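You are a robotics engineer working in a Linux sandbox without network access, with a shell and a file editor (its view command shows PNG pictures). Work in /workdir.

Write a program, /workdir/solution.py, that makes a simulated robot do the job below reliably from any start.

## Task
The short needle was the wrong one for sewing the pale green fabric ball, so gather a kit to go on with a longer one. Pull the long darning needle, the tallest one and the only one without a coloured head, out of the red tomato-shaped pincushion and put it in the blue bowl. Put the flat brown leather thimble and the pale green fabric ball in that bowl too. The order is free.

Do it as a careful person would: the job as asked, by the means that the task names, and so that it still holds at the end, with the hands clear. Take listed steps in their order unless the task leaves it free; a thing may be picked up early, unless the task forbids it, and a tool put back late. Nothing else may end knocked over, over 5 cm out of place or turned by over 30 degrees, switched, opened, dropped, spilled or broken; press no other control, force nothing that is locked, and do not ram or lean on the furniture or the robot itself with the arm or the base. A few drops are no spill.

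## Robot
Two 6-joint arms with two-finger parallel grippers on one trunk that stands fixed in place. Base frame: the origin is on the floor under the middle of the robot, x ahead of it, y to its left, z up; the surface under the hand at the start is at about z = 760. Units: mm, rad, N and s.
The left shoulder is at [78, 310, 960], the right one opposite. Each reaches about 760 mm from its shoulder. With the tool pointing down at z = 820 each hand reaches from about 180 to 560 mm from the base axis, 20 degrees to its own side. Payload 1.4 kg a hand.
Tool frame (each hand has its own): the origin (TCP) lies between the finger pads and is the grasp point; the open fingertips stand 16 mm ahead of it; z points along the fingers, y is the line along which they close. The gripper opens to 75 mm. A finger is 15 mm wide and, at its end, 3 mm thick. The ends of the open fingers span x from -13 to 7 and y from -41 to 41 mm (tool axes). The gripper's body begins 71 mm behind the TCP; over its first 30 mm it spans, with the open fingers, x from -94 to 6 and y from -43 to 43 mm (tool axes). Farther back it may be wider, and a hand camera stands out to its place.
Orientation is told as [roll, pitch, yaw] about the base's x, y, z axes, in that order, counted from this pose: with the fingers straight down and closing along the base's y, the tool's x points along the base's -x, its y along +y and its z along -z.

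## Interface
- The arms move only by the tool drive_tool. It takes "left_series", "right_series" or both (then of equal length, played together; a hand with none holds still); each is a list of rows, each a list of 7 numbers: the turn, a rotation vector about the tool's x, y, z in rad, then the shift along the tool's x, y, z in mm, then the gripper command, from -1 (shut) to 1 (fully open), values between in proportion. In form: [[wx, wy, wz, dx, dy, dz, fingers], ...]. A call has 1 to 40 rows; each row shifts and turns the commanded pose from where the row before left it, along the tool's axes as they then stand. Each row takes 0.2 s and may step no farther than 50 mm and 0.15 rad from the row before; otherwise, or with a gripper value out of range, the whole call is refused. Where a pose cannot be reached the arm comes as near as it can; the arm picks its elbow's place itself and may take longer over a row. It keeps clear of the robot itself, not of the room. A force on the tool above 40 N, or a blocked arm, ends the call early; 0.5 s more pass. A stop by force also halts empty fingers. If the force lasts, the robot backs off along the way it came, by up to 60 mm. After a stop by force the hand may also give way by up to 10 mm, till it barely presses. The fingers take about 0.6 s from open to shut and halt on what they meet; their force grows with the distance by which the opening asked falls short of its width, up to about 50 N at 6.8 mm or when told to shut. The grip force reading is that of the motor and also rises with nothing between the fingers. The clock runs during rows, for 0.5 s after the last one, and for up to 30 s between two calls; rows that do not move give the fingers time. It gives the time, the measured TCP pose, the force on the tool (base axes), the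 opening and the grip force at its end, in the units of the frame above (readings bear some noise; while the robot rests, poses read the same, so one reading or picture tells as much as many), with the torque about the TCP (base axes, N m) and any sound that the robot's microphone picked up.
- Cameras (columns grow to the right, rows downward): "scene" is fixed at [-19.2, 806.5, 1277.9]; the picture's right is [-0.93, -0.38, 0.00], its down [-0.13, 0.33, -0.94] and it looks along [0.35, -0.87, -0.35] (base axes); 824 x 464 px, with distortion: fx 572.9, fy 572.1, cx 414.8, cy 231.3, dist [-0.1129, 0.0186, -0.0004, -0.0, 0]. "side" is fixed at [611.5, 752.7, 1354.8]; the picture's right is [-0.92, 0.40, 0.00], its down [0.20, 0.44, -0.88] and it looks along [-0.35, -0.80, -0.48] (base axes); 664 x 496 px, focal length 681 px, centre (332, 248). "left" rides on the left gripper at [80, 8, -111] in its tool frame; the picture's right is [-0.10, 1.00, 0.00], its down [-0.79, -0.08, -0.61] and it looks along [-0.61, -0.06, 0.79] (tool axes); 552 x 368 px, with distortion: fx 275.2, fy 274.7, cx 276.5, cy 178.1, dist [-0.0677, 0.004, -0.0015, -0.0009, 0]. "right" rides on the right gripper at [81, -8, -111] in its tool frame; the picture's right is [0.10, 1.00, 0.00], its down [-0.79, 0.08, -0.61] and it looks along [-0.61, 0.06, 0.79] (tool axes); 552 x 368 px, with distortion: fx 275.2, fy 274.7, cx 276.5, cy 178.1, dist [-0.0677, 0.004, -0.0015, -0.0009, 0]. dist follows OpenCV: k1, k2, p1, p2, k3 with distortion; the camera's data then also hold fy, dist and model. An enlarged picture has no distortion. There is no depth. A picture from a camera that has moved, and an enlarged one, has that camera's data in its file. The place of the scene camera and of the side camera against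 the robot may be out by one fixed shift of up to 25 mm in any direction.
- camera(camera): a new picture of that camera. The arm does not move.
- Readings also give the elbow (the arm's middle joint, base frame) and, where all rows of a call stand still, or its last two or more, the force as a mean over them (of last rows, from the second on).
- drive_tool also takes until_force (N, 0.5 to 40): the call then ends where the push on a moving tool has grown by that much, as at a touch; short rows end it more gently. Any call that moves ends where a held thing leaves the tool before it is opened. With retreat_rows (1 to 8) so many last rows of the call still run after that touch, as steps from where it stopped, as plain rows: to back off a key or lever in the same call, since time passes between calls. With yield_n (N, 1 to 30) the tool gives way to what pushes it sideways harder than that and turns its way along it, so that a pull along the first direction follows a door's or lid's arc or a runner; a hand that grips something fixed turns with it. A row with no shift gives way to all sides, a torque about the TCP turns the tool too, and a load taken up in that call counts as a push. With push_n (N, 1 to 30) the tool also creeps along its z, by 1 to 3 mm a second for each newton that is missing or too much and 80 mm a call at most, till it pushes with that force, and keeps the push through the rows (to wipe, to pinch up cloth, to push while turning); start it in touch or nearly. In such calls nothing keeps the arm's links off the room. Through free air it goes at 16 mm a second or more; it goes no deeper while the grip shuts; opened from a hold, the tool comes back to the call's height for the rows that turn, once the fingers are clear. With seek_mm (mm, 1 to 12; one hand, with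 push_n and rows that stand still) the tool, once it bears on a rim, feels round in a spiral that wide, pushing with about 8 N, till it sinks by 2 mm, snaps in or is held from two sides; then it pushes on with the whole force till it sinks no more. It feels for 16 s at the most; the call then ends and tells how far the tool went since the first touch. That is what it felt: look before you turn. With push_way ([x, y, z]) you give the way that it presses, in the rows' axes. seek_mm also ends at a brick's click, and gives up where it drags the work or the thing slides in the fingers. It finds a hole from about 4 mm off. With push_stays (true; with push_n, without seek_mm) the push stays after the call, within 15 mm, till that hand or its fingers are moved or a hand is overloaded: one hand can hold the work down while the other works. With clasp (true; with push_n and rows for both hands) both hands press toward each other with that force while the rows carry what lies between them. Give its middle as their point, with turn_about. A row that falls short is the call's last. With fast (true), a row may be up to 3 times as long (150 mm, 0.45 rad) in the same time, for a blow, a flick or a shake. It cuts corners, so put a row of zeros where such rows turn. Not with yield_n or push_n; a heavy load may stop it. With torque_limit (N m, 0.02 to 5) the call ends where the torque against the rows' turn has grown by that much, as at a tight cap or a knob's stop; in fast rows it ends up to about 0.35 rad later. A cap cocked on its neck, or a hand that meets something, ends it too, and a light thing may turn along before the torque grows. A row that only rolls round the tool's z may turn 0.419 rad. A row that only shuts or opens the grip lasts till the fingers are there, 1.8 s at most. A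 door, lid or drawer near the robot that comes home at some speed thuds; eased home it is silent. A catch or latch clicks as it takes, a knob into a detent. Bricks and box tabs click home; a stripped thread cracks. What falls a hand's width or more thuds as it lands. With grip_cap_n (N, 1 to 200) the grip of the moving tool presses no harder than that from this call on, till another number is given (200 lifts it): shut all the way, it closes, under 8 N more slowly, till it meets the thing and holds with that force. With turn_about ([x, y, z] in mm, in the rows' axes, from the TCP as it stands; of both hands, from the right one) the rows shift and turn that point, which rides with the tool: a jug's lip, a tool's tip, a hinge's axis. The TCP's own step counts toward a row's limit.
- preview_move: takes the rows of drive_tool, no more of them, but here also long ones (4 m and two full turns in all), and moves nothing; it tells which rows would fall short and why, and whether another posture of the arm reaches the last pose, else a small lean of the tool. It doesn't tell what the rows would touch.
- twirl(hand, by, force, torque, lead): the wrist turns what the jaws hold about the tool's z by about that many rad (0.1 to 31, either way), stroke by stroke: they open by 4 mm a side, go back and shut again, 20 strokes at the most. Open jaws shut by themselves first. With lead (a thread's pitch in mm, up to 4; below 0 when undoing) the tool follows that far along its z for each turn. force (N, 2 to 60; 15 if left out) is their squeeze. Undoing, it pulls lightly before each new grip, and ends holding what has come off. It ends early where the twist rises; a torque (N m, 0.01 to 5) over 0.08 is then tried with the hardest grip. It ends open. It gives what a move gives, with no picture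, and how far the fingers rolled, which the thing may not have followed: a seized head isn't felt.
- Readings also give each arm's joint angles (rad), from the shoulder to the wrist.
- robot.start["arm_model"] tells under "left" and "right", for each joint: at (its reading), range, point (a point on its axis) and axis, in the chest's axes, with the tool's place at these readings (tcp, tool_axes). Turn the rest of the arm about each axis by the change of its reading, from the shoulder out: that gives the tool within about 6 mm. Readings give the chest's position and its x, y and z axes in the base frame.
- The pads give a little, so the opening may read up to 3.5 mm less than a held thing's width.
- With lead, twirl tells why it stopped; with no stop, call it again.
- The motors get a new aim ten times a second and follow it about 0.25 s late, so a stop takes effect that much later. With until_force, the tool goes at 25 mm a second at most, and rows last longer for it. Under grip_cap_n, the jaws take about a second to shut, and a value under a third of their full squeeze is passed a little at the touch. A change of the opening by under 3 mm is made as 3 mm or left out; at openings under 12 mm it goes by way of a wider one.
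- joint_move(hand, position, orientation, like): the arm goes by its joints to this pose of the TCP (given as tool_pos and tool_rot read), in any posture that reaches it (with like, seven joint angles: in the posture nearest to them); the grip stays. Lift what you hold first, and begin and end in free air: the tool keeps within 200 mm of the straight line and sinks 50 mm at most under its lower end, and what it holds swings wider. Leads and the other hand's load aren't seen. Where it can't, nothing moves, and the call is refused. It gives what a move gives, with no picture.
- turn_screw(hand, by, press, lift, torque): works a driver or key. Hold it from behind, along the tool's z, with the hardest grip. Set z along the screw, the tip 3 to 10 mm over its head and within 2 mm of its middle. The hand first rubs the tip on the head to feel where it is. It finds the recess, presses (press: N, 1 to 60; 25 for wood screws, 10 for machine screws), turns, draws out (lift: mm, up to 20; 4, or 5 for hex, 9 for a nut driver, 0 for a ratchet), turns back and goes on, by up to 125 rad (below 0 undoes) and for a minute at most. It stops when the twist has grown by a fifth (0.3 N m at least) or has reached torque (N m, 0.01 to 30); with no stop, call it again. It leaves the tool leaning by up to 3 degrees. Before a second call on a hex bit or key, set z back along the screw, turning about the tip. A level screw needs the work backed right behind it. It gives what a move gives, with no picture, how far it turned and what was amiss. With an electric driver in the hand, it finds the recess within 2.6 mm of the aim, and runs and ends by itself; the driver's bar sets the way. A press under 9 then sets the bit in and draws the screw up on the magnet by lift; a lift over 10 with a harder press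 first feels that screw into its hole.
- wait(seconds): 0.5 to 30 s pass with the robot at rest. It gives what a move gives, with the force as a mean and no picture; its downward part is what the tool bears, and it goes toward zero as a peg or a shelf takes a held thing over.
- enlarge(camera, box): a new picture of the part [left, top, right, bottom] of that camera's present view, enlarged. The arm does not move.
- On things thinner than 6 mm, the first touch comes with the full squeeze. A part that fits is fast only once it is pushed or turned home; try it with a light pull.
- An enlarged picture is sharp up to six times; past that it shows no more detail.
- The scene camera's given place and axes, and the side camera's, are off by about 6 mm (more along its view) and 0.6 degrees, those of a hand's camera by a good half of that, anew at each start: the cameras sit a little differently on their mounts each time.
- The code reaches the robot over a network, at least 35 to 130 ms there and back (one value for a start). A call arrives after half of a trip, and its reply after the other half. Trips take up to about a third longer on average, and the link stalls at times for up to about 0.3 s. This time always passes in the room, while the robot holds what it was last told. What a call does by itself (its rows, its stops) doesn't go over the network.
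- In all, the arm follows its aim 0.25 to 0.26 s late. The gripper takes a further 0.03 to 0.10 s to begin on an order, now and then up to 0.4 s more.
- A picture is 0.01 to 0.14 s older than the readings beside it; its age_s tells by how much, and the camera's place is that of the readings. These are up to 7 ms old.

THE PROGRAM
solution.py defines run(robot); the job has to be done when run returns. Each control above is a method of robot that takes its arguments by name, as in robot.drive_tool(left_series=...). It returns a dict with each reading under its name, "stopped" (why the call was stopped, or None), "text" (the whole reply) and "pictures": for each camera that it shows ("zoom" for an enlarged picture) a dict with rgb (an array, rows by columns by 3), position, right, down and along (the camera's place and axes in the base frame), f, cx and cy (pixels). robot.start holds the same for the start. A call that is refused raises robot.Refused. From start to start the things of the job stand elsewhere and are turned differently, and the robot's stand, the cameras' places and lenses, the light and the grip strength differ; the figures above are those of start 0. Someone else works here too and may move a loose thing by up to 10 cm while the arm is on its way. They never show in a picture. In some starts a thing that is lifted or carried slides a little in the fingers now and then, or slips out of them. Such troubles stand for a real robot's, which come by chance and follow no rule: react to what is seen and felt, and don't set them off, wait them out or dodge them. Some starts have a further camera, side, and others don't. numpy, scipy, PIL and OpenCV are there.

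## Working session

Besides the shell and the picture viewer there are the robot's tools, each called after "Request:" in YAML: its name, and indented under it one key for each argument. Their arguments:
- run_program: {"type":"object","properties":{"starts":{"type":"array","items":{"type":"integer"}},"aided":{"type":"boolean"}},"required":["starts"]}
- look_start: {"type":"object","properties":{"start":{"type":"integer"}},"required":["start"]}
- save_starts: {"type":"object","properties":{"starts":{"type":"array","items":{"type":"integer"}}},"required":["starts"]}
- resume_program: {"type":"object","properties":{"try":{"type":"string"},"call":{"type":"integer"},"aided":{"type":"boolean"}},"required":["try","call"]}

Start 0 reads:
t: 0.0
left_tool_pos: [275.2, 443.4, 992.8]
left_tool_rot: [0.014, 0.002, 0.004]
left_force: [0.2, -0.5, 0.2]
left_ft_torque: [0.03, 0.02, -0.01]
left_grip_width: 75.0
left_grasp_force: 0.1
left_joint angles: [-0.499, 0.087, 0.0, 1.684, 1.367, 1.583, -0.496]
left_elbow: [98.1, 321.1, 1223.0]
right_tool_pos: [291.9, -159.4, 995.2]
right_tool_rot: [0.01, 0.0, 0.002]
right_force: [-1.2, 0.1, 0.5]
right_ft_torque: [0.06, 0.01, 0.0]
right_grip_width: 75.0
right_grasp_force: 0.1
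right_joint angles: [0.468, 0.14, 0.0, 1.616, 1.381, 1.562, 0.464]
right_elbow: [111.0, -273.9, 1220.9]
chest position: [0.0, -0.0, 960.0]
chest axes: [[1.0, -0.0002, 0.0], [0.0002, 1.0, 0.0], [0.0, 0.0, 1.0]]
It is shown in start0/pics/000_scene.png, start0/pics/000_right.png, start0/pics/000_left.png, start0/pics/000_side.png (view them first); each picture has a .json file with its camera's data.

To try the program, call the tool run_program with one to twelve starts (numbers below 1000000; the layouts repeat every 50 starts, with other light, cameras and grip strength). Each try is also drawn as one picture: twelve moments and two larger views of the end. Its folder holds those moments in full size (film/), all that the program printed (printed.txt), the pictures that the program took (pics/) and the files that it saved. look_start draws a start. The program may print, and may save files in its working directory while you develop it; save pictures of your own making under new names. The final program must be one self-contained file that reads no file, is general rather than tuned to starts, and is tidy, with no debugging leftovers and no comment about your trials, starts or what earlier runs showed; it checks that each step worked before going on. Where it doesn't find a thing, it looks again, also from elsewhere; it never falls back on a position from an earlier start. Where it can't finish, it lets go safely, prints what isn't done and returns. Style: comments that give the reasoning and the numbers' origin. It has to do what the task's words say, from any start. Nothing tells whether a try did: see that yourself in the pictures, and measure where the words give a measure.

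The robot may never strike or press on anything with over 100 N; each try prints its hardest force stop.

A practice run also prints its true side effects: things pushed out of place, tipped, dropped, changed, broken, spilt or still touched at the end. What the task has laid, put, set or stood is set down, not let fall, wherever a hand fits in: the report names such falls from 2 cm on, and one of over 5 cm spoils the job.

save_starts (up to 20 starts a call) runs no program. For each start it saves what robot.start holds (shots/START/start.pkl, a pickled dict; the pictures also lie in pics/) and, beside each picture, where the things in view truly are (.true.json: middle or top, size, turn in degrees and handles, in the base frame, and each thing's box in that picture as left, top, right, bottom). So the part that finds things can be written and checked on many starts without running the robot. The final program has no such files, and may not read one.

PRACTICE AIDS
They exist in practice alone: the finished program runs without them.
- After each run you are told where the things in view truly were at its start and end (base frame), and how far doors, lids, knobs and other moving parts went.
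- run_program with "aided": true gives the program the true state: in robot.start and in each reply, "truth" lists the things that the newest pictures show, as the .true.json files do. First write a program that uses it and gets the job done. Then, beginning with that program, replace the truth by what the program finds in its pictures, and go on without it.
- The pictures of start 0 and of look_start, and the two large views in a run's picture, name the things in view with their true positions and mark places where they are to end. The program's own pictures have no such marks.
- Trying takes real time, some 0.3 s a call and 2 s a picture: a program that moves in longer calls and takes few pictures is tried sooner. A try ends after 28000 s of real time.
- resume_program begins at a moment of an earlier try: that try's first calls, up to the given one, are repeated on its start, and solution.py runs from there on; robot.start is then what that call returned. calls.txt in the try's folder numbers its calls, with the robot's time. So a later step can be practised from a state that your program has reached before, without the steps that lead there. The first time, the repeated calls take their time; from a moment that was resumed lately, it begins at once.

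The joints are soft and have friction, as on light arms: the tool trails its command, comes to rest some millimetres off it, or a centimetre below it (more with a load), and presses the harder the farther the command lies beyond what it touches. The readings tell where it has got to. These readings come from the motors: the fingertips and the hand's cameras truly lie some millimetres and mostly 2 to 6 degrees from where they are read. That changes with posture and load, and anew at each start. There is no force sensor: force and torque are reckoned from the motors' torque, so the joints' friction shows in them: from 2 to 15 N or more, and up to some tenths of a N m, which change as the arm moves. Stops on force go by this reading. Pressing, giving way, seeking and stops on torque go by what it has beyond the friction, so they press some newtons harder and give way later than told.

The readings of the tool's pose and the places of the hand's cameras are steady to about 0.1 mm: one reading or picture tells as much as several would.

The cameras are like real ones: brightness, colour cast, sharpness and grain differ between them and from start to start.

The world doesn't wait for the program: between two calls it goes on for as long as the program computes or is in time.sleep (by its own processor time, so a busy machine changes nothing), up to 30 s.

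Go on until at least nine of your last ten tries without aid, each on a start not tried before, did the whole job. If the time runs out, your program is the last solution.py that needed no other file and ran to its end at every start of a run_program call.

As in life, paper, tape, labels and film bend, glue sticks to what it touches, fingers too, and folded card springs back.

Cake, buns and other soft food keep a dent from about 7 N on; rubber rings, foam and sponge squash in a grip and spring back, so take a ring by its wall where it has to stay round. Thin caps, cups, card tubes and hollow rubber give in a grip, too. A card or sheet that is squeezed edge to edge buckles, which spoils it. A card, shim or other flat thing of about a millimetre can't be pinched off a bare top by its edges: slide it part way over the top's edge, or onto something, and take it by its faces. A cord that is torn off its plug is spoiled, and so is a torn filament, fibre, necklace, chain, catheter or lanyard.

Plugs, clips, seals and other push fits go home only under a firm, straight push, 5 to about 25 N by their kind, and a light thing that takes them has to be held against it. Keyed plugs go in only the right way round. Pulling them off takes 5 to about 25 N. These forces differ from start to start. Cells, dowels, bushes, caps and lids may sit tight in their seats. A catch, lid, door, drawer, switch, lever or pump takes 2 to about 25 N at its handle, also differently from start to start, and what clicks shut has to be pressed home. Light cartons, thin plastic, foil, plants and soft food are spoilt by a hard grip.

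```bash
cd /workdir; ls -laR . | head -50; for f in start0/pics/*.json; do echo $f; cat $f; echo; done; nproc; free -g; python3 -c "import numpy, scipy, cv2, PIL; print(numpy.__version__, scipy.__version__, cv2.__version__, PIL.__version__)"; python3 --version; pip list 2>/dev/null
```

```text
.:
total 16
drwxr-xr-x  4 agent agent 4096 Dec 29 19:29 .
drwxr-xr-x 22 root  root  4096 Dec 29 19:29 ..
drwxr-xr-x  2 agent agent 4096 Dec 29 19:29 pics
drwxr-xr-x  3 agent agent 4096 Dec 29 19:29 start0

./pics:
total 8
drwxr-xr-x 2 agent agent 4096 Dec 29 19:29 .
drwxr-xr-x 4 agent agent 4096 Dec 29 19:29 ..

./start0:
total 12
drwxr-xr-x 3 agent agent 4096 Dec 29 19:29 .
drwxr-xr-x 4 agent agent 4096 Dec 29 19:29 ..
drwxr-xr-x 2 agent agent 4096 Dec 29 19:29 pics

./start0/pics:
total 1656
drwxr-xr-x 2 agent agent   4096 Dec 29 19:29 .
drwxr-xr-x 3 agent agent   4096 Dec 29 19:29 ..
-rw-r--r-- 1 agent agent    275 Jan  1  1970 000_left.json
-rw-r--r-- 1 agent agent 249553 Jan  1  1970 000_left.png
-rw-r--r-- 1 agent agent    274 Jan  1  1970 000_right.json
-rw-r--r-- 1 agent agent 287307 Jan  1  1970 000_right.png
-rw-r--r-- 1 agent agent    274 Jan  1  1970 000_scene.json
-rw-r--r-- 1 agent agent 595400 Jan  1  1970 000_scene.png
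-rw-r--r-- 1 agent agent    195 Jan  1  1970 000_side.json
-rw-r--r-- 1 agent agent 528704 Jan  1  1970 000_side.png
start0/pics/000_left.json
{"position": [194.6, 449.7, 1104.3], "right": [0.0943, 0.9955, 0.013], "down": [0.7882, -0.0826, 0.6099], "along": [0.6082, -0.0472, -0.7924], "f": 275.2, "cx": 276.5, "cy": 178.1, "fy": 274.7, "dist": [-0.0677, 0.004, -0.0015, -0.0009, 0], "model": "radial", "age_s": 0.027}
start0/pics/000_right.json
{"position": [211.8, -168.7, 1107.0], "right": [-0.0993, 0.995, 0.0096], "down": [0.7863, 0.0726, 0.6135], "along": [0.6097, 0.0684, -0.7896], "f": 275.2, "cx": 276.5, "cy": 178.1, "fy": 274.7, "dist": [-0.0677, 0.004, -0.0015, -0.0009, 0], "model": "radial", "age_s": 0.03}
start0/pics/000_scene.json
{"position": [-19.2, 806.5, 1277.9], "right": [-0.9258, -0.3779, 0.0], "down": [-0.1339, 0.3279, -0.9352], "along": [0.3534, -0.8658, -0.3542], "f": 572.9, "cx": 414.8, "cy": 231.3, "fy": 572.1, "dist": [-0.1129, 0.0186, -0.0004, -0.0, 0], "model": "radial", "age_s": 0.036}
start0/pics/000_side.json
{"position": [611.5, 752.7, 1354.8], "right": [-0.9151, 0.4032, 0.0], "down": [0.1952, 0.4431, -0.875], "along": [-0.3528, -0.8007, -0.4842], "f": 681.4, "cx": 332.0, "cy": 248.0, "age_s": 0.043}
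2
               total        used        free      shared  buff/cache   available
Mem:               3           0           3           0           0           3
Swap:              0           0           0
2.3.5 1.16.1 4.12.0 12.3.0
Python 3.13.15
```

View /workdir/start0/pics/000_scene.png

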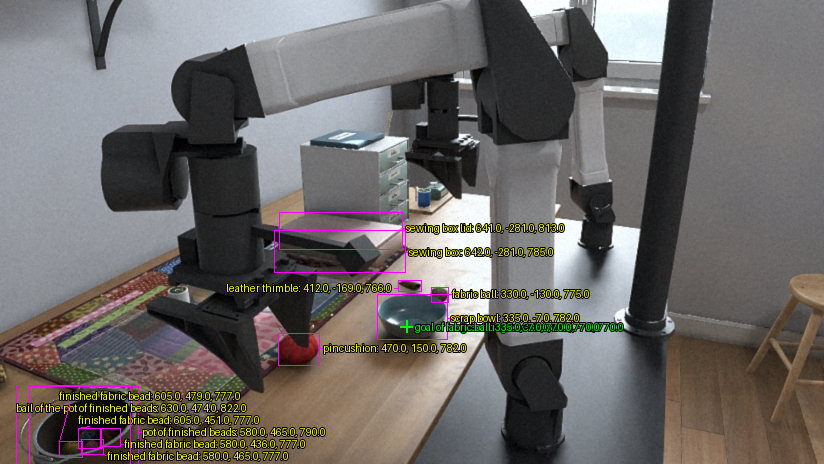

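View /workdir/start0/pics/000_right.png

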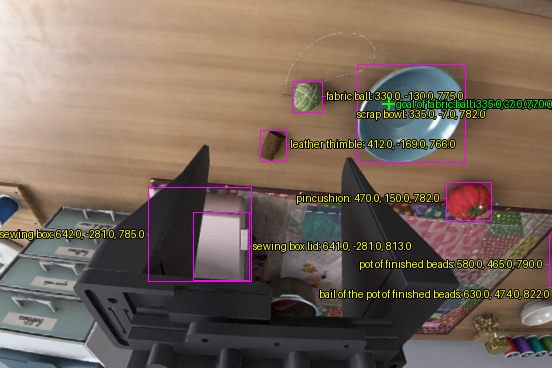

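View /workdir/start0/pics/000_left.png

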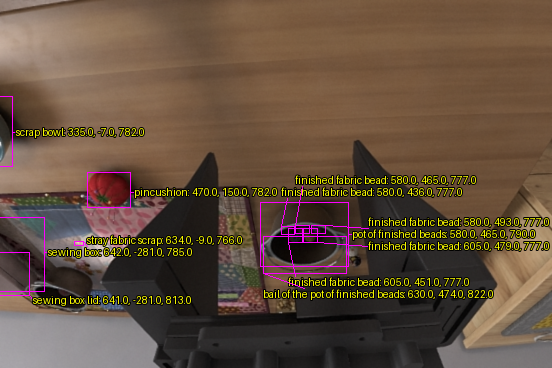

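View /workdir/start0/pics/000_side.png

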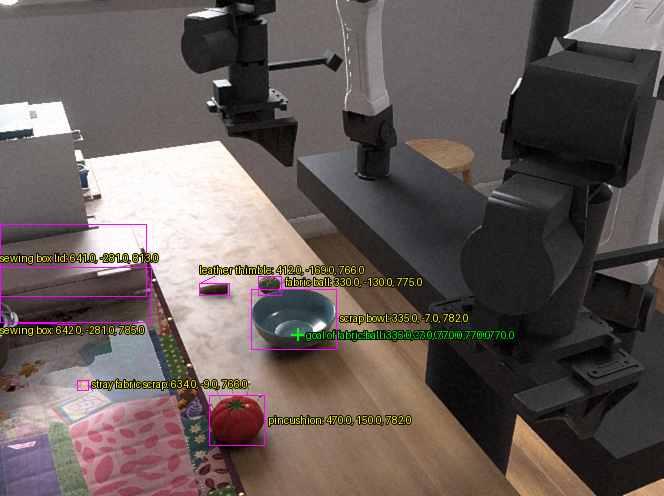

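Request:
save_starts:
  starts: [0,1,2,3,4,5,6,7,8,9,10,11,12,13,14,15,16,17,18,19]

```text
shots/0: start.pkl, pics/000_scene.true.json, pics/000_right.true.json, pics/000_left.true.json, pics/000_side.true.json
shots/1: start.pkl, pics/000_scene.true.json, pics/000_right.true.json, pics/000_left.true.json, pics/000_side.true.json
shots/2: start.pkl, pics/000_scene.true.json, pics/000_right.true.json, pics/000_left.true.json, pics/000_side.true.json
shots/3: start.pkl, pics/000_scene.true.json, pics/000_right.true.json, pics/000_left.true.json, pics/000_side.true.json
shots/4: start.pkl, pics/000_scene.true.json, pics/000_right.true.json, pics/000_left.true.json, pics/000_side.true.json
shots/5: start.pkl, pics/000_scene.true.json, pics/000_right.true.json, pics/000_left.true.json, pics/000_side.true.json
shots/6: start.pkl, pics/000_scene.true.json, pics/000_right.true.json, pics/000_left.true.json, pics/000_side.true.json
shots/7: start.pkl, pics/000_scene.true.json, pics/000_right.true.json, pics/000_left.true.json, pics/000_side.true.json
shots/8: start.pkl, pics/000_scene.true.json, pics/000_right.true.json, pics/000_left.true.json, pics/000_side.true.json
shots/9: start.pkl, pics/000_scene.true.json, pics/000_right.true.json, pics/000_left.true.json, pics/000_side.true.json
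shots/10: start.pkl, pics/000_scene.true.json, pics/000_right.true.json, pics/000_left.true.json, pics/000_side.true.json
shots/11: start.pkl, pics/000_scene.true.json, pics/000_right.true.json, pics/000_left.true.json, pics/000_side.true.json
shots/12: start.pkl, pics/000_scene.true.json, pics/000_right.true.json, pics/000_left.true.json, pics/000_side.true.json
shots/13: start.pkl, pics/000_scene.true.json, pics/000_right.true.json, pics/000_left.true.json, pics/000_side.true.json
shots/14: start.pkl, pics/000_scene.true.json, pics/000_right.true.json, pics/000_left.true.json, pics/000_side.true.json
shots/15: start.pkl, pics/000_scene.true.json, pics/000_right.true.json, pics/000_left.true.json, pics/000_side.true.json
shots/16: start.pkl, pics/000_scene.true.json, pics/000_right.true.json, pics/000_left.true.json, pics/000_side.true.json
shots/17: start.pkl, pics/000_scene.true.json, pics/000_right.true.json, pics/000_left.true.json, pics/000_side.true.json
shots/18: start.pkl, pics/000_scene.true.json, pics/000_right.true.json, pics/000_left.true.json, pics/000_side.true.json
shots/19: start.pkl, pics/000_scene.true.json, pics/000_right.true.json, pics/000_left.true.json, pics/000_side.true.json
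```

```bash
cd /workdir; ls shots/0 shots/0/pics shots/1/pics; cat shots/0/pics/000_right.true.json; echo; python3 -c "
import pickle
s=pickle.load(open('shots/0/start.pkl','rb'))
for k,v in s.items():
    if k=='pictures':
        for c,p in v.items(): print(c,{a:(b if a!='rgb' else b.shape) for a,b in p.items()})
    else: print(k,repr(v))
"
```

```text
shots/0:
pics
start.pkl

shots/0/pics:
000_left.json
000_left.png
000_left.true.json
000_right.json
000_right.png
000_right.true.json
000_scene.json
000_scene.png
000_scene.true.json
000_side.json
000_side.png
000_side.true.json

shots/1/pics:
000_left.json
000_left.png
000_left.true.json
000_right.json
000_right.png
000_right.true.json
000_scene.json
000_scene.png
000_scene.true.json
000_side.json
000_side.png
000_side.true.json
{"time_s": 0.0, "things": [{"name": "scrap bowl", "centre": [335.0, -7.0, 782.0], "size": [124.0, 121.0, 43.0], "yaw": -139.0, "tilt": 0, "foot_top_z": [760.0, 803.0], "box": [357, 64, 465, 162]}, {"name": "leather thimble", "centre": [412.0, -169.0, 766.0], "size": [46.0, 25.0, 12.0], "yaw": -18.0, "tilt": 0, "foot_top_z": [760.0, 773.0], "box": [260, 130, 286, 161]}, {"name": "fabric ball", "centre": [330.0, -130.0, 775.0], "size": [34.0, 36.0, 30.0], "yaw": -90.0, "tilt": 0, "foot_top_z": [760.0, 790.0], "box": [292, 81, 322, 112]}, {"name": "pot of finished beads", "centre": [580.0, 465.0, 790.0], "size": [122.0, 148.0, 61.0], "yaw": 10.0, "tilt": 0, "foot_top_z": [760.0, 821.0], "box": [549, 236, 570, 287]}, {"name": "finished fabric bead", "centre": [580.0, 436.0, 777.0], "size": [26.0, 26.0, 25.0], "yaw": -90.0, "tilt": 0, "foot_top_z": [764.0, 789.0]}, {"name": "finished fabric bead", "centre": [580.0, 465.0, 777.0], "size": [26.0, 26.0, 25.0], "yaw": -90.0, "tilt": 0, "foot_top_z": [764.0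, 789.0]}, {"name": "finished fabric bead", "centre": [580.0, 493.0, 777.0], "size": [26.0, 26.0, 25.0], "yaw": -90.0, "tilt": 0, "foot_top_z": [764.0, 789.0]}, {"name": "finished fabric bead", "centre": [605.0, 451.0, 777.0], "size": [26.0, 26.0, 25.0], "yaw": -90.0, "tilt": 0, "foot_top_z": [764.0, 789.0]}, {"name": "bail of the pot of finished beads", "centre": [630.0, 474.0, 822.0], "handles": [[657.0, 478.0, 822.0]], "moves": "turns", "axis": [0.17, -0.98, 0.0], "pivot": [572.0, 463.0, 819.0], "now": -0.0, "shut_open": [0.0, 165.0], "box": [556, 265, 569, 294]}, {"name": "finished fabric bead", "centre": [605.0, 479.0, 777.0], "size": [26.0, 26.0, 25.0], "yaw": -90.0, "tilt": 0, "foot_top_z": [764.0, 789.0]}, {"name": "sewing box lid", "centre": [641.0, -281.0, 813.0], "handles": [[558.0, -200.0, 815.0]], "moves": "turns", "axis": [1.0, -0.01, 0.0], "pivot": [641.0, -358.0, 807.0], "now": -0.0, "shut_open": [0.0, 93.0], "box": [193, 212, 249, 280]}, {"name": "pincushion", "centre": [470.0, 150.0, 782.0], "size": [67.0, 66.0, 44.0], "yaw": 90.0, "tilt": 0, "foot_top_z": [760.0, 804.0], "box": [446, 182, 491, 220]}, {"name": "sewing box", "centre": [642.0, -281.0, 785.0], "size": [169.0, 270.0, 43.0], "yaw": -91.0, "tilt": 0, "foot_top_z": [764.0, 807.0], "box": [148, 187, 251, 281]}, {"name": "stray fabric scrap", "centre": [634.0, -9.0, 766.0], "corners": [[640.0, -7.0, 766.0], [628.0, 5.0, 766.0], [627.0, -17.0, 766.0], [639.0, -18.0, 766.0]], "top_z": 766.0, "own_corners": [[628.0, 5.0, 766.0], [627.0, -17.0, 766.0], [639.0, -18.0, 766.0], [640.0, -7.0, 766.0]], "lies_open": 1.0}]}
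stopped None
text 't: 0.0\nleft_tool_pos: [275.2, 443.4, 992.8]\nleft_tool_rot: [0.014, 0.002, 0.004]\nleft_force: [0.2, -0.5, 0.2]\nleft_ft_torque: [0.03, 0.02, -0.01]\nleft_grip_width: 75.0\nleft_grasp_force: 0.1\nleft_joint angles: [-0.499, 0.087, 0.0, 1.684, 1.367, 1.583, -0.496]\nleft_elbow: [98.1, 321.1, 1223.0]\nright_tool_pos: [291.9, -159.4, 995.2]\nright_tool_rot: [0.01, 0.0, 0.002]\nright_force: [-1.2, 0.1, 0.5]\nright_ft_torque: [0.06, 0.01, 0.0]\nright_grip_width: 75.0\nright_grasp_force: 0.1\nright_joint angles: [0.468, 0.14, 0.0, 1.616, 1.381, 1.562, 0.464]\nright_elbow: [111.0, -273.9, 1220.9]\nchest position: [0.0, -0.0, 960.0]\nchest axes: [[1.0, -0.0002, 0.0], [0.0002, 1.0, 0.0], [0.0, 0.0, 1.0]]'
t 0.0
left_tool_pos [275.2, 443.4, 992.8]
left_tool_rot [0.014, 0.002, 0.004]
left_force [0.2, -0.5, 0.2]
left_ft_torque [0.03, 0.02, -0.01]
left_grip_width 75.0
left_grasp_force 0.1
left_joint angles [-0.499, 0.087, 0.0, 1.684, 1.367, 1.583, -0.496]
left_elbow [98.1, 321.1, 1223.0]
right_tool_pos [291.9, -159.4, 995.2]
right_tool_rot [0.01, 0.0, 0.002]
right_force [-1.2, 0.1, 0.5]
right_ft_torque [0.06, 0.01, 0.0]
right_grip_width 75.0
right_grasp_force 0.1
right_joint angles [0.468, 0.14, 0.0, 1.616, 1.381, 1.562, 0.464]
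right_elbow [111.0, -273.9, 1220.9]
chest position [0.0, -0.0, 960.0]
chest axes [[1.0, -0.0002, 0.0], [0.0002, 1.0, 0.0], [0.0, 0.0, 1.0]]
scene {'position': array([ -19.2,  806.5, 1277.9]), 'right': array([-0.9258, -0.3779,  0.    ]), 'down': array([-0.1339,  0.3279, -0.9352]), 'along': array([ 0.3534, -0.8658, -0.3542]), 'f': 572.9, 'cx': 414.8, 'cy': 231.3, 'fy': 572.1, 'dist': array([-0.1129,  0.0186, -0.0004, -0.    ,  0.    ]), 'model': 'radial', 'age_s': 0.036, 'rgb': (464, 824, 3)}
right {'position': array([ 211.8, -168.7, 1107. ]), 'right': array([-0.0993,  0.995 ,  0.0096]), 'down': array([0.7863, 0.0726, 0.6135]), 'along': array([ 0.6097,  0.0684, -0.7896]), 'f': 275.2, 'cx': 276.5, 'cy': 178.1, 'fy': 274.7, 'dist': array([-0.0677,  0.004 , -0.0015, -0.0009,  0.    ]), 'model': 'radial', 'age_s': 0.03, 'rgb': (368, 552, 3)}
left {'position': array([ 194.6,  449.7, 1104.3]), 'right': array([0.0943, 0.9955, 0.013 ]), 'down': array([ 0.7882, -0.0826,  0.6099]), 'along': array([ 0.6082, -0.0472, -0.7924]), 'f': 275.2, 'cx': 276.5, 'cy': 178.1, 'fy': 274.7, 'dist': array([-0.0677,  0.004 , -0.0015, -0.0009,  0.    ]), 'model': 'radial', 'age_s': 0.027, 'rgb': (368, 552, 3)}
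side {'position': array([ 611.5,  752.7, 1354.8]), 'right': array([-0.9151,  0.4032,  0.    ]), 'down': array([ 0.1952,  0.4431, -0.875 ]), 'along': array([-0.3528, -0.8007, -0.4842]), 'f': 681.4, 'cx': 332.0, 'cy': 248.0, 'age_s': 0.043, 'rgb': (496, 664, 3)}
arm_model {'left': {'at': [-0.49986, 0.08727, 0.0, 1.68372, 1.36624, 1.58336, -0.4962], 'range': [[-2.58309, 3.01942], [-1.53589, 2.05949], [0.0, 0.0], [0.03491, 3.05433], [-1.53589, 1.53589], [0.03491, 3.10669], [-2.05949, 2.05949]], 'point': [[60.0, 300.0, -40.9], [77.6, 309.6, 0.0], [77.6, 309.6, 0.0], [97.7, 320.6, 263.0], [319.0, 441.4, 273.1], [353.9, 460.5, 199.3], [319.2, 442.0, 163.8]], 'axis': [[0.0, 0.0, -1.0], [-0.4792, 0.8777, 0.0], [0.0, 0.0, 0.0], [-0.4792, 0.8777, 0.0], [-0.4792, 0.8777, 0.0], [0.8777, 0.4792, 0.0046], [0.002, -0.0132, 0.9999]], 'slides': [False, False, False, False, False, False, False], 'tcp': [274.9, 443.6, 32.9], 'tool_axes': [[-1.0, -0.0036, 0.002], [-0.0035, 0.9999, 0.0132], [-0.002, 0.0132, -0.9999]]}, 'right': {'at': [0.46705, 0.1398, 0.0, 1.61565, 1.38125, 1.56224, 0.46513], 'range': [[-2.58309, 3.01942], [-1.53589, 2.05949], [0.0, 0.0], [0.03491, 3.05433], [-1.53589, 1.53589], [0.03491, 3.10669], [-2.05949, 2.05949]], 'point': [[60.0, -300.0, -40.9], [77.8, -291.0, 0.0], [77.8, -291.0, 0.0], [110.7, -274.4, 261.4], [335.6, -161.0, 275.4], [371.2, -143.1, 201.6], [335.9, -160.5, 166.1]], 'axis': [[0.0, 0.0, 1.0], [-0.4503, 0.8929, 0.0], [0.0, 0.0, 0.0], [-0.4503, 0.8929, 0.0], [-0.4503, 0.8929, 0.0], [-0.8929, -0.4503, -0.0049], [0.0005, 0.0098, -1.0]], 'slides': [False, False, False, False, False, False, False], 'tcp': [292.0, -159.3, 35.1], 'tool_axes': [[-1.0, -0.002, -0.0006], [-0.002, 1.0, 0.0098], [0.0005, 0.0098, -1.0]]}}
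```

Request:
save_starts:
  starts: [20,21,22,23,24,25,26,27,28,29]

```text
shots/20: start.pkl, pics/000_scene.true.json, pics/000_right.true.json, pics/000_left.true.json, pics/000_side.true.json
shots/21: start.pkl, pics/000_scene.true.json, pics/000_right.true.json, pics/000_left.true.json, pics/000_side.true.json
shots/22: start.pkl, pics/000_scene.true.json, pics/000_right.true.json, pics/000_left.true.json, pics/000_side.true.json
shots/23: start.pkl, pics/000_scene.true.json, pics/000_right.true.json, pics/000_left.true.json, pics/000_side.true.json
shots/24: start.pkl, pics/000_scene.true.json, pics/000_right.true.json, pics/000_left.true.json, pics/000_side.true.json
shots/25: start.pkl, pics/000_scene.true.json, pics/000_right.true.json, pics/000_left.true.json, pics/000_side.true.json
shots/26: start.pkl, pics/000_scene.true.json, pics/000_right.true.json, pics/000_left.true.json, pics/000_side.true.json
shots/27: start.pkl, pics/000_scene.true.json, pics/000_right.true.json, pics/000_left.true.json, pics/000_side.true.json
shots/28: start.pkl, pics/000_scene.true.json, pics/000_right.true.json, pics/000_left.true.json, pics/000_side.true.json
shots/29: start.pkl, pics/000_scene.true.json, pics/000_right.true.json, pics/000_left.true.json, pics/000_side.true.json
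```

```bash
cd /workdir; mkdir -p dev; cat > dev/summ.py <<'E'
import pickle, json, glob, os, sys
for i in range(50):
    if not os.path.exists(f'shots/{i}'): continue
    s=pickle.load(open(f'shots/{i}/start.pkl','rb'))
    th={}
    for f in glob.glob(f'shots/{i}/pics/*.true.json'):
        for t in json.load(open(f))['things']: th[t['name']]=t
    print(i, 'side' in s['pictures'], s['left_tool_pos'], s['right_tool_pos'], s['chest position'], s['pictures']['scene']['position'], s['pictures']['right']['rgb'].shape,s['pictures']['right']['f'])
    for n in th:
        if 'centre' in th[n] and 'size' in th[n] and 'bead' not in n: print('    ',n,th[n]['centre'],th[n]['size'],th[n].get('yaw'),th[n].get('foot_top_z'))
E
python3 dev/summ.py
```

```text
0 True [275.2, 443.4, 992.8] [291.9, -159.4, 995.2] [0.0, -0.0, 960.0] [ -19.2  806.5 1277.9] (368, 552, 3) 275.2
     scrap bowl [335.0, -7.0, 782.0] [124.0, 121.0, 43.0] -139.0 [760.0, 803.0]
     leather thimble [412.0, -169.0, 766.0] [46.0, 25.0, 12.0] -18.0 [760.0, 773.0]
     fabric ball [330.0, -130.0, 775.0] [34.0, 36.0, 30.0] -90.0 [760.0, 790.0]
     pincushion [470.0, 150.0, 782.0] [67.0, 66.0, 44.0] 90.0 [760.0, 804.0]
     sewing box [642.0, -281.0, 785.0] [169.0, 270.0, 43.0] -91.0 [764.0, 807.0]
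1 True [256.0, 472.7, 992.7] [266.2, -70.9, 998.2] [-0.1, 0.2, 960.2] [  71.3 -539.6 1170.1] (368, 552, 3) 275.2
     scrap bowl [432.0, 76.0, 782.0] [124.0, 121.0, 43.0] -63.0 [760.0, 803.0]
     leather thimble [422.0, -135.0, 766.0] [46.0, 25.0, 12.0] 132.0 [760.0, 773.0]
     fabric ball [430.0, -80.0, 775.0] [34.0, 36.0, 30.0] -90.0 [760.0, 790.0]
2 True [263.6, 464.6, 1027.7] [292.5, -158.8, 994.8] [0.3, 0.1, 959.9] [  34.6  871.7 1107.5] (368, 552, 3) 275.2
     scrap bowl [403.0, 94.0, 782.0] [124.0, 121.0, 43.0] 48.0 [760.0, 803.0]
     leather thimble [490.0, -228.0, 766.0] [46.0, 25.0, 12.0] -144.0 [760.0, 773.0]
     fabric ball [430.0, -80.0, 775.0] [34.0, 36.0, 30.0] -90.0 [760.0, 790.0]
3 True [280.1, 442.5, 992.8] [288.4, -171.6, 995.2] [-0.2, -0.0, 960.0] [ 788.1  768.5 1203.9] (368, 552, 3) 275.2
     scrap bowl [409.0, 14.0, 782.0] [124.0, 121.0, 43.0] -96.0 [760.0, 803.0]
     leather thimble [454.0, -257.0, 766.0] [46.0, 25.0, 12.0] 66.0 [760.0, 773.0]
     fabric ball [430.0, -130.0, 775.0] [34.0, 36.0, 30.0] -90.0 [760.0, 790.0]
4 True [273.3, 446.4, 992.8] [295.5, -156.6, 994.7] [-0.0, 0.2, 960.0] [ 981.7 -401.9 1211.3] (368, 552, 3) 275.2
     scrap bowl [488.0, -6.0, 782.0] [124.0, 121.0, 43.0] 92.0 [760.0, 803.0]
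     leather thimble [551.0, -184.0, 766.0] [46.0, 25.0, 12.0] -97.0 [760.0, 773.0]
     fabric ball [430.0, -130.0, 775.0] [34.0, 36.0, 30.0] -90.0 [760.0, 790.0]
5 True [261.5, 460.5, 993.1] [290.7, -161.7, 994.5] [0.0, -0.0, 959.9] [ 770.7  850.6 1105.6] (368, 552, 3) 275.2
     scrap bowl [439.0, 84.0, 782.0] [124.0, 121.0, 43.0] -121.0 [760.0, 803.0]
     leather thimble [568.0, -128.0, 766.0] [46.0, 25.0, 12.0] -1.0 [760.0, 773.0]
     fabric ball [430.0, -130.0, 775.0] [34.0, 36.0, 30.0] -90.0 [760.0, 790.0]
6 True [254.4, 469.4, 1030.8] [312.9, -118.5, 995.1] [0.0, 0.0, 959.9] [ 891.9 -364.4 1236.8] (368, 552, 3) 275.2
     scrap bowl [321.0, 62.0, 782.0] [124.0, 121.0, 43.0] 65.0 [760.0, 803.0]
     leather thimble [494.0, -127.0, 766.0] [46.0, 25.0, 12.0] -56.0 [760.0, 773.0]
     fabric ball [380.0, -80.0, 775.0] [34.0, 36.0, 30.0] -90.0 [760.0, 790.0]
     pincushion [520.0, 200.0, 782.0] [67.0, 66.0, 44.0] 90.0 [760.0, 804.0]
7 True [286.1, 426.0, 993.7] [286.9, -171.4, 994.8] [0.2, -0.2, 960.1] [ 812.   693.7 1237.3] (368, 552, 3) 275.2
     scrap bowl [359.0, -20.0, 782.0] [124.0, 121.0, 43.0] 24.0 [760.0, 803.0]
     leather thimble [451.0, -211.0, 766.0] [46.0, 25.0, 12.0] -135.0 [760.0, 773.0]
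     fabric ball [380.0, -180.0, 775.0] [34.0, 36.0, 30.0] -90.0 [760.0, 790.0]
     pincushion [520.0, 100.0, 782.0] [67.0, 66.0, 44.0] 90.0 [760.0, 804.0]
8 True [259.7, 461.9, 1014.8] [296.0, -151.9, 994.8] [-0.0, -0.0, 960.2] [ 539.8 -665.3 1074.5] (368, 552, 3) 275.2
     scrap bowl [338.0, 52.0, 782.0] [124.0, 121.0, 43.0] -6.0 [760.0, 803.0]
     leather thimble [462.0, -179.0, 766.0] [46.0, 25.0, 12.0] -20.0 [760.0, 773.0]
     fabric ball [330.0, -80.0, 775.0] [34.0, 36.0, 30.0] -90.0 [760.0, 790.0]
     pincushion [470.0, 200.0, 782.0] [67.0, 66.0, 44.0] 90.0 [760.0, 804.0]
     sewing box [642.0, -231.0, 785.0] [169.0, 270.0, 43.0] -91.0 [764.0, 807.0]
9 True [331.9, 214.5, 995.0] [257.5, -91.6, 994.5] [0.1, -0.0, 959.9] [ 482.  -568.  1231.5] (368, 552, 3) 275.2
     scrap bowl [367.0, 63.0, 782.0] [124.0, 121.0, 43.0] 70.0 [760.0, 803.0]
     leather thimble [445.0, -80.0, 766.0] [46.0, 25.0, 12.0] 73.0 [760.0, 773.0]
     fabric ball [380.0, -80.0, 775.0] [34.0, 36.0, 30.0] -90.0 [760.0, 790.0]
     pincushion [520.0, 200.0, 782.0] [67.0, 66.0, 44.0] 90.0 [760.0, 804.0]
10 True [269.9, 450.4, 991.2] [299.7, -143.5, 994.9] [0.1, 0.1, 960.0] [ 615.  -629.  1070.3] (368, 552, 3) 275.2
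     scrap bowl [427.0, -2.0, 782.0] [124.0, 121.0, 43.0] 96.0 [760.0, 803.0]
     leather thimble [543.0, -142.0, 766.0] [46.0, 25.0, 12.0] -88.0 [760.0, 773.0]
     fabric ball [430.0, -130.0, 775.0] [34.0, 36.0, 30.0] -90.0 [760.0, 790.0]
11 True [283.6, 432.9, 1023.9] [289.6, -164.6, 994.8] [-0.2, 0.1, 960.0] [ 854.2  700.1 1261.9] (368, 552, 3) 275.2
     scrap bowl [446.0, 20.0, 782.0] [124.0, 121.0, 43.0] -101.0 [760.0, 803.0]
     leather thimble [510.0, -236.0, 766.0] [46.0, 25.0, 12.0] 96.0 [760.0, 773.0]
     fabric ball [430.0, -180.0, 775.0] [34.0, 36.0, 30.0] -90.0 [760.0, 790.0]
     pincushion [570.0, 100.0, 782.0] [67.0, 66.0, 44.0] 90.0 [760.0, 804.0]
12 True [278.1, 435.4, 992.4] [287.4, -168.3, 1021.2] [0.1, 0.1, 959.9] [ 711.6  826.4 1131.3] (368, 552, 3) 275.2
     scrap bowl [529.0, 4.0, 782.0] [124.0, 121.0, 43.0] -171.0 [760.0, 803.0]
     leather thimble [509.0, -293.0, 766.0] [46.0, 25.0, 12.0] -79.0 [760.0, 773.0]
     fabric ball [430.0, -130.0, 775.0] [34.0, 36.0, 30.0] -90.0 [760.0, 790.0]
13 True [268.6, 460.0, 994.4] [294.6, -157.0, 994.3] [0.0, 0.1, 960.0] [ 878.4  630.2 1250.1] (368, 552, 3) 275.2
     scrap bowl [393.0, 28.0, 782.0] [124.0, 121.0, 43.0] 104.0 [760.0, 803.0]
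     leather thimble [459.0, -110.0, 766.0] [46.0, 25.0, 12.0] -2.0 [760.0, 773.0]
     fabric ball [380.0, -130.0, 775.0] [34.0, 36.0, 30.0] -90.0 [760.0, 790.0]
     pincushion [520.0, 150.0, 782.0] [67.0, 66.0, 44.0] 90.0 [760.0, 804.0]
14 True [288.8, 421.7, 992.5] [308.0, -245.5, 994.8] [-0.1, -0.0, 960.1] [ 769.5  758.6 1195.2] (368, 552, 3) 275.2
     scrap bowl [334.0, -21.0, 782.0] [124.0, 121.0, 43.0] 178.0 [760.0, 803.0]
     leather thimble [495.0, -249.0, 766.0] [46.0, 25.0, 12.0] 113.0 [760.0, 773.0]
     fabric ball [380.0, -180.0, 775.0] [34.0, 36.0, 30.0] -90.0 [760.0, 790.0]
     pincushion [520.0, 100.0, 782.0] [67.0, 66.0, 44.0] 90.0 [760.0, 804.0]
15 True [289.3, 424.8, 992.0] [290.5, -159.3, 994.4] [0.1, 0.2, 959.9] [ 844.4  726.5 1073.3] (368, 552, 3) 275.2
     long darning needle [583.0, 119.0, 811.0] [60.0, 1.0, 1.0] -124.0 [783.0, 840.0]
     scrap bowl [377.0, -20.0, 782.0] [124.0, 121.0, 43.0] -34.0 [760.0, 803.0]
     leather thimble [436.0, -251.0, 766.0] [46.0, 25.0, 12.0] -115.0 [760.0, 773.0]
     fabric ball [430.0, -180.0, 775.0] [34.0, 36.0, 30.0] -90.0 [760.0, 790.0]
     pincushion [570.0, 100.0, 782.0] [67.0, 66.0, 44.0] 90.0 [760.0, 804.0]
16 True [276.9, 441.5, 1001.9] [287.9, -167.8, 995.0] [-0.2, 0.1, 960.0] [ 835.4  721.6 1096.6] (368, 552, 3) 275.2
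     long darning needle [533.0, 169.0, 811.0] [60.0, 1.0, 1.0] -124.0 [783.0, 840.0]
     scrap bowl [443.0, 0.0, 782.0] [124.0, 121.0, 43.0] 88.0 [760.0, 803.0]
     leather thimble [369.0, -204.0, 766.0] [46.0, 25.0, 12.0] 172.0 [760.0, 773.0]
     fabric ball [380.0, -130.0, 775.0] [34.0, 36.0, 30.0] -90.0 [760.0, 790.0]
     pincushion [520.0, 150.0, 782.0] [67.0, 66.0, 44.0] 90.0 [760.0, 804.0]
17 True [270.5, 450.7, 991.8] [300.4, -147.0, 994.8] [-0.0, 0.1, 959.9] [ 767.3  778.4 1198.3] (368, 552, 3) 275.2
     scrap bowl [439.0, -1.0, 782.0] [124.0, 121.0, 43.0] -6.0 [760.0, 803.0]
     leather thimble [465.0, -137.0, 766.0] [46.0, 25.0, 12.0] -145.0 [760.0, 773.0]
     fabric ball [380.0, -130.0, 775.0] [34.0, 36.0, 30.0] -90.0 [760.0, 790.0]
     pincushion [520.0, 150.0, 782.0] [67.0, 66.0, 44.0] 90.0 [760.0, 804.0]
18 True [352.6, 225.8, 995.0] [260.1, -83.7, 994.7] [0.0, 0.1, 960.1] [ 502.3  707.5 1103.8] (368, 552, 3) 275.2
     long darning needle [483.0, 219.0, 811.0] [60.0, 1.0, 1.0] -124.0 [783.0, 840.0]
     scrap bowl [327.0, 133.0, 782.0] [124.0, 121.0, 43.0] -2.0 [760.0, 803.0]
     leather thimble [430.0, -155.0, 766.0] [46.0, 25.0, 12.0] -93.0 [760.0, 773.0]
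     fabric ball [330.0, -80.0, 775.0] [34.0, 36.0, 30.0] -90.0 [760.0, 790.0]
     glass-headed pin [493.0, 202.0, 802.0] [36.0, 4.0, 4.0] -176.0 [785.0, 819.0]
     pincushion [470.0, 200.0, 782.0] [67.0, 66.0, 44.0] 90.0 [760.0, 804.0]
     frosted craft mat [685.0, 150.0, 765.0] [457.0, 305.0, 2.0] -90.0 [764.0, 766.0]
19 True [280.2, 438.1, 993.0] [298.9, -150.2, 1028.4] [-0.1, 0.0, 960.1] [ 840.9  696.  1134.9] (368, 552, 3) 275.2
     scrap bowl [437.0, -16.0, 782.0] [124.0, 121.0, 43.0] 157.0 [760.0, 803.0]
     leather thimble [368.0, -225.0, 766.0] [46.0, 25.0, 12.0] 113.0 [760.0, 773.0]
     fabric ball [380.0, -130.0, 775.0] [34.0, 36.0, 30.0] -90.0 [760.0, 790.0]
     pincushion [520.0, 150.0, 782.0] [67.0, 66.0, 44.0] 90.0 [760.0, 804.0]
20 True [275.3, 441.8, 991.4] [307.6, -133.1, 995.7] [-0.2, 0.1, 960.1] [ 680.1  775.4 1265.4] (368, 552, 3) 275.2
     scrap bowl [364.0, 32.0, 782.0] [124.0, 121.0, 43.0] -166.0 [760.0, 803.0]
     leather thimble [443.0, -231.0, 766.0] [46.0, 25.0, 12.0] -128.0 [760.0, 773.0]
     fabric ball [380.0, -130.0, 775.0] [34.0, 36.0, 30.0] -90.0 [760.0, 790.0]
     pincushion [520.0, 150.0, 782.0] [67.0, 66.0, 44.0] 90.0 [760.0, 804.0]
21 True [296.1, 412.9, 992.1] [333.1, -211.4, 995.3] [-0.2, 0.0, 959.9] [ 523.5  864.9 1091. ] (368, 552, 3) 275.2
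     long darning needle [533.0, 119.0, 811.0] [60.0, 1.0, 1.0] -124.0 [783.0, 840.0]
     scrap bowl [359.0, -30.0, 782.0] [124.0, 121.0, 43.0] 22.0 [760.0, 803.0]
     leather thimble [450.0, -314.0, 766.0] [46.0, 25.0, 12.0] 60.0 [760.0, 773.0]
     fabric ball [380.0, -180.0, 775.0] [34.0, 36.0, 30.0] -90.0 [760.0, 790.0]
     pincushion [520.0, 100.0, 782.0] [67.0, 66.0, 44.0] 90.0 [760.0, 804.0]
     sewing box [692.0, -331.0, 785.0] [169.0, 270.0, 43.0] -91.0 [764.0, 807.0]
22 True [278.4, 446.8, 993.0] [288.4, -166.7, 995.0] [-0.2, -0.1, 960.0] [ 905.8  716.1 1206.6] (368, 552, 3) 275.2
     scrap bowl [458.0, -13.0, 782.0] [124.0, 121.0, 43.0] 57.0 [760.0, 803.0]
     leather thimble [538.0, -209.0, 766.0] [46.0, 25.0, 12.0] 175.0 [760.0, 773.0]
     fabric ball [430.0, -130.0, 775.0] [34.0, 36.0, 30.0] -90.0 [760.0, 790.0]
23 True [263.6, 463.5, 993.7] [298.7, -146.2, 995.0] [-0.2, 0.1, 960.1] [ 715.1  831.  1071.2] (368, 552, 3) 275.2
     scrap bowl [326.0, 58.0, 782.0] [124.0, 121.0, 43.0] 145.0 [760.0, 803.0]
     leather thimble [410.0, -194.0, 766.0] [46.0, 25.0, 12.0] 59.0 [760.0, 773.0]
     fabric ball [380.0, -80.0, 775.0] [34.0, 36.0, 30.0] -90.0 [760.0, 790.0]
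     pincushion [520.0, 200.0, 782.0] [67.0, 66.0, 44.0] 90.0 [760.0, 804.0]
24 True [297.7, 407.1, 991.0] [329.9, -214.8, 994.6] [-0.1, 0.0, 959.9] [ 453.5 -757.6 1064. ] (368, 552, 3) 275.2
     long darning needle [483.0, 119.0, 811.0] [60.0, 1.0, 1.0] -124.0 [783.0, 840.0]
     scrap bowl [439.0, -66.0, 782.0] [124.0, 121.0, 43.0] 172.0 [760.0, 803.0]
     leather thimble [337.0, -289.0, 766.0] [46.0, 25.0, 12.0] -66.0 [760.0, 773.0]
     fabric ball [330.0, -180.0, 775.0] [34.0, 36.0, 30.0] -90.0 [760.0, 790.0]
     sewing box [642.0, -331.0, 785.0] [169.0, 270.0, 43.0] -91.0 [764.0, 807.0]
     pincushion [470.0, 100.0, 782.0] [67.0, 66.0, 44.0] 90.0 [760.0, 804.0]
25 True [258.4, 467.8, 993.6] [301.2, -140.4, 994.9] [-0.0, -0.1, 960.1] [ 703.4  779.8 1261.1] (368, 552, 3) 275.2
     scrap bowl [393.0, 75.0, 782.0] [124.0, 121.0, 43.0] 71.0 [760.0, 803.0]
     leather thimble [416.0, -75.0, 766.0] [46.0, 25.0, 12.0] -173.0 [760.0, 773.0]
     fabric ball [380.0, -130.0, 775.0] [34.0, 36.0, 30.0] -90.0 [760.0, 790.0]
     pincushion [520.0, 150.0, 782.0] [67.0, 66.0, 44.0] 90.0 [760.0, 804.0]
26 True [253.3, 475.8, 994.0] [262.0, -79.8, 995.0] [-0.1, 0.0, 959.9] [ 175.5 -510.7 1237.5] (368, 552, 3) 275.2
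     scrap bowl [527.0, 58.0, 782.0] [124.0, 121.0, 43.0] -47.0 [760.0, 803.0]
     leather thimble [531.0, -60.0, 766.0] [46.0, 25.0, 12.0] -171.0 [760.0, 773.0]
     fabric ball [430.0, -80.0, 775.0] [34.0, 36.0, 30.0] -90.0 [760.0, 790.0]
27 True [252.6, 476.0, 992.7] [307.9, -127.6, 995.2] [0.2, -0.1, 959.9] [ 546.5 -558.3 1096.4] (368, 552, 3) 275.2
     scrap bowl [424.0, 50.0, 782.0] [124.0, 121.0, 43.0] 26.0 [760.0, 803.0]
     leather thimble [433.0, -84.0, 766.0] [46.0, 25.0, 12.0] -78.0 [760.0, 773.0]
     fabric ball [330.0, -80.0, 775.0] [34.0, 36.0, 30.0] -90.0 [760.0, 790.0]
     sewing box [642.0, -231.0, 785.0] [169.0, 270.0, 43.0] -91.0 [764.0, 807.0]
     pincushion [470.0, 200.0, 782.0] [67.0, 66.0, 44.0] 90.0 [760.0, 804.0]
28 True [293.3, 417.9, 992.9] [316.6, -235.8, 994.7] [0.0, -0.0, 959.8] [-106.6 -628.8 1109. ] (368, 552, 3) 275.2
     scrap bowl [408.0, -50.0, 782.0] [124.0, 121.0, 43.0] -155.0 [760.0, 803.0]
     leather thimble [463.0, -271.0, 766.0] [46.0, 25.0, 12.0] -178.0 [760.0, 773.0]
     fabric ball [380.0, -180.0, 775.0] [34.0, 36.0, 30.0] -90.0 [760.0, 790.0]
     small thread reel [667.0, -462.0, 898.0] [27.0, 26.0, 34.0] -90.0 [881.0, 915.0]
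     sewing box [692.0, -331.0, 785.0] [169.0, 270.0, 43.0] -91.0 [764.0, 807.0]
     pincushion [520.0, 100.0, 782.0] [67.0, 66.0, 44.0] 90.0 [760.0, 804.0]
29 True [247.9, 480.7, 992.6] [308.1, -126.2, 994.7] [-0.0, -0.1, 960.0] [ 800.   744.4 1195.5] (368, 552, 3) 275.2
     scrap bowl [308.0, 113.0, 782.0] [124.0, 121.0, 43.0] 14.0 [760.0, 803.0]
     leather thimble [404.0, -118.0, 766.0] [46.0, 25.0, 12.0] -40.0 [760.0, 773.0]
     fabric ball [330.0, -80.0, 775.0] [34.0, 36.0, 30.0] -90.0 [760.0, 790.0]
     pincushion [470.0, 200.0, 782.0] [67.0, 66.0, 44.0] 90.0 [760.0, 804.0]
     sewing box [642.0, -231.0, 785.0] [169.0, 270.0, 43.0] -91.0 [764.0, 807.0]
```

```bash
cd /workdir; cat > dev/mont.py <<'E'
import pickle, sys, numpy as np, cv2
cam=sys.argv[1]; ids=[int(a) for a in sys.argv[3].split(',')]; cols=int(sys.argv[2])
ims=[]
for i in ids:
    s=pickle.load(open(f'shots/{i}/start.pkl','rb'))
    im=s['pictures'][cam]['rgb'][:,:,::-1].copy()
    cv2.putText(im,str(i),(5,20),0,0.7,(0,255,255),2)
    ims.append(im)
H=max(i.shape[0] for i in ims);W=max(i.shape[1] for i in ims)
ims=[cv2.copyMakeBorder(i,0,H-i.shape[0],0,W-i.shape[1],0) for i in ims]
while len(ims)%cols: ims.append(np.zeros_like(ims[0]))
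cv2.imwrite('dev/m.png',np.vstack([np.hstack(ims[r:r+cols]) for r in range(0,len(ims),cols)]))
E
python3 dev/mont.py right 3 1,2,3,4,6,9,12,15,18,21,24,26; cp dev/m.png dev/m1.png;  python3 dev/mont.py scene 2 15,16,18,21,24,4; grep -h -o '"name": "long darning needle[^}]*}' shots/*/pics/*.true.json;  grep -h -o '"name": "[^"]*"' shots/*/pics/*.true.json | sort | uniq -c
```

```text
"name": "long darning needle", "centre": [583.0, 119.0, 811.0], "size": [60.0, 1.0, 1.0], "yaw": -124.0, "tilt": 70, "foot_top_z": [783.0, 840.0]}
"name": "long darning needle", "centre": [583.0, 119.0, 811.0], "size": [60.0, 1.0, 1.0], "yaw": -124.0, "tilt": 70, "foot_top_z": [783.0, 840.0]}
"name": "long darning needle", "centre": [583.0, 119.0, 811.0], "size": [60.0, 1.0, 1.0], "yaw": -124.0, "tilt": 70, "foot_top_z": [783.0, 840.0], "box": [240, 357, 245, 385]}
"name": "long darning needle", "centre": [583.0, 119.0, 811.0], "size": [60.0, 1.0, 1.0], "yaw": -124.0, "tilt": 70, "foot_top_z": [783.0, 840.0]}
"name": "long darning needle", "centre": [533.0, 169.0, 811.0], "size": [60.0, 1.0, 1.0], "yaw": -124.0, "tilt": 70, "foot_top_z": [783.0, 840.0]}
"name": "long darning needle", "centre": [533.0, 169.0, 811.0], "size": [60.0, 1.0, 1.0], "yaw": -124.0, "tilt": 70, "foot_top_z": [783.0, 840.0]}
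"name": "long darning needle", "centre": [533.0, 169.0, 811.0], "size": [60.0, 1.0, 1.0], "yaw": -124.0, "tilt": 70, "foot_top_z": [783.0, 840.0], "box": [258, 363, 262, 389]}
"name": "long darning needle", "centre": [533.0, 169.0, 811.0], "size": [60.0, 1.0, 1.0], "yaw": -124.0, "tilt": 70, "foot_top_z": [783.0, 840.0]}
"name": "long darning needle", "centre": [483.0, 219.0, 811.0], "size": [60.0, 1.0, 1.0], "yaw": -124.0, "tilt": 70, "foot_top_z": [783.0, 840.0]}
"name": "long darning needle", "centre": [483.0, 219.0, 811.0], "size": [60.0, 1.0, 1.0], "yaw": -124.0, "tilt": 70, "foot_top_z": [783.0, 840.0]}
"name": "long darning needle", "centre": [483.0, 219.0, 811.0], "size": [60.0, 1.0, 1.0], "yaw": -124.0, "tilt": 70, "foot_top_z": [783.0, 840.0], "box": [266, 408, 278, 436]}
"name": "long darning needle", "centre": [483.0, 219.0, 811.0], "size": [60.0, 1.0, 1.0], "yaw": -124.0, "tilt": 70, "foot_top_z": [783.0, 840.0]}
"name": "long darning needle", "centre": [533.0, 119.0, 811.0], "size": [60.0, 1.0, 1.0], "yaw": -124.0, "tilt": 70, "foot_top_z": [783.0, 840.0]}
"name": "long darning needle", "centre": [533.0, 119.0, 811.0], "size": [60.0, 1.0, 1.0], "yaw": -124.0, "tilt": 70, "foot_top_z": [783.0, 840.0], "box": [484, 235, 503, 261]}
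"name": "long darning needle", "centre": [533.0, 119.0, 811.0], "size": [60.0, 1.0, 1.0], "yaw": -124.0, "tilt": 70, "foot_top_z": [783.0, 840.0]}
"name": "long darning needle", "centre": [533.0, 119.0, 811.0], "size": [60.0, 1.0, 1.0], "yaw": -124.0, "tilt": 70, "foot_top_z": [783.0, 840.0]}
"name": "long darning needle", "centre": [483.0, 119.0, 811.0], "size": [60.0, 1.0, 1.0], "yaw": -124.0, "tilt": 70, "foot_top_z": [783.0, 840.0]}
"name": "long darning needle", "centre": [483.0, 119.0, 811.0], "size": [60.0, 1.0, 1.0], "yaw": -124.0, "tilt": 70, "foot_top_z": [783.0, 840.0], "box": [493, 185, 513, 208]}
"name": "long darning needle", "centre": [483.0, 119.0, 811.0], "size": [60.0, 1.0, 1.0], "yaw": -124.0, "tilt": 70, "foot_top_z": [783.0, 840.0]}
"name": "long darning needle", "centre": [483.0, 119.0, 811.0], "size": [60.0, 1.0, 1.0], "yaw": -124.0, "tilt": 70, "foot_top_z": [783.0, 840.0]}
     56 "name": "bail of the pot of finished beads"
    120 "name": "fabric ball"
     12 "name": "fabric scrap"
    348 "name": "finished fabric bead"
      4 "name": "frosted craft mat"
     20 "name": "glass-headed pin"
    120 "name": "leather thimble"
     20 "name": "long darning needle"
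     84 "name": "pincushion"
     72 "name": "pot of finished beads"
    120 "name": "scrap bowl"
     44 "name": "sewing box lid"
     28 "name": "sewing box"
      4 "name": "small thread reel"
     24 "name": "stray fabric scrap"
```

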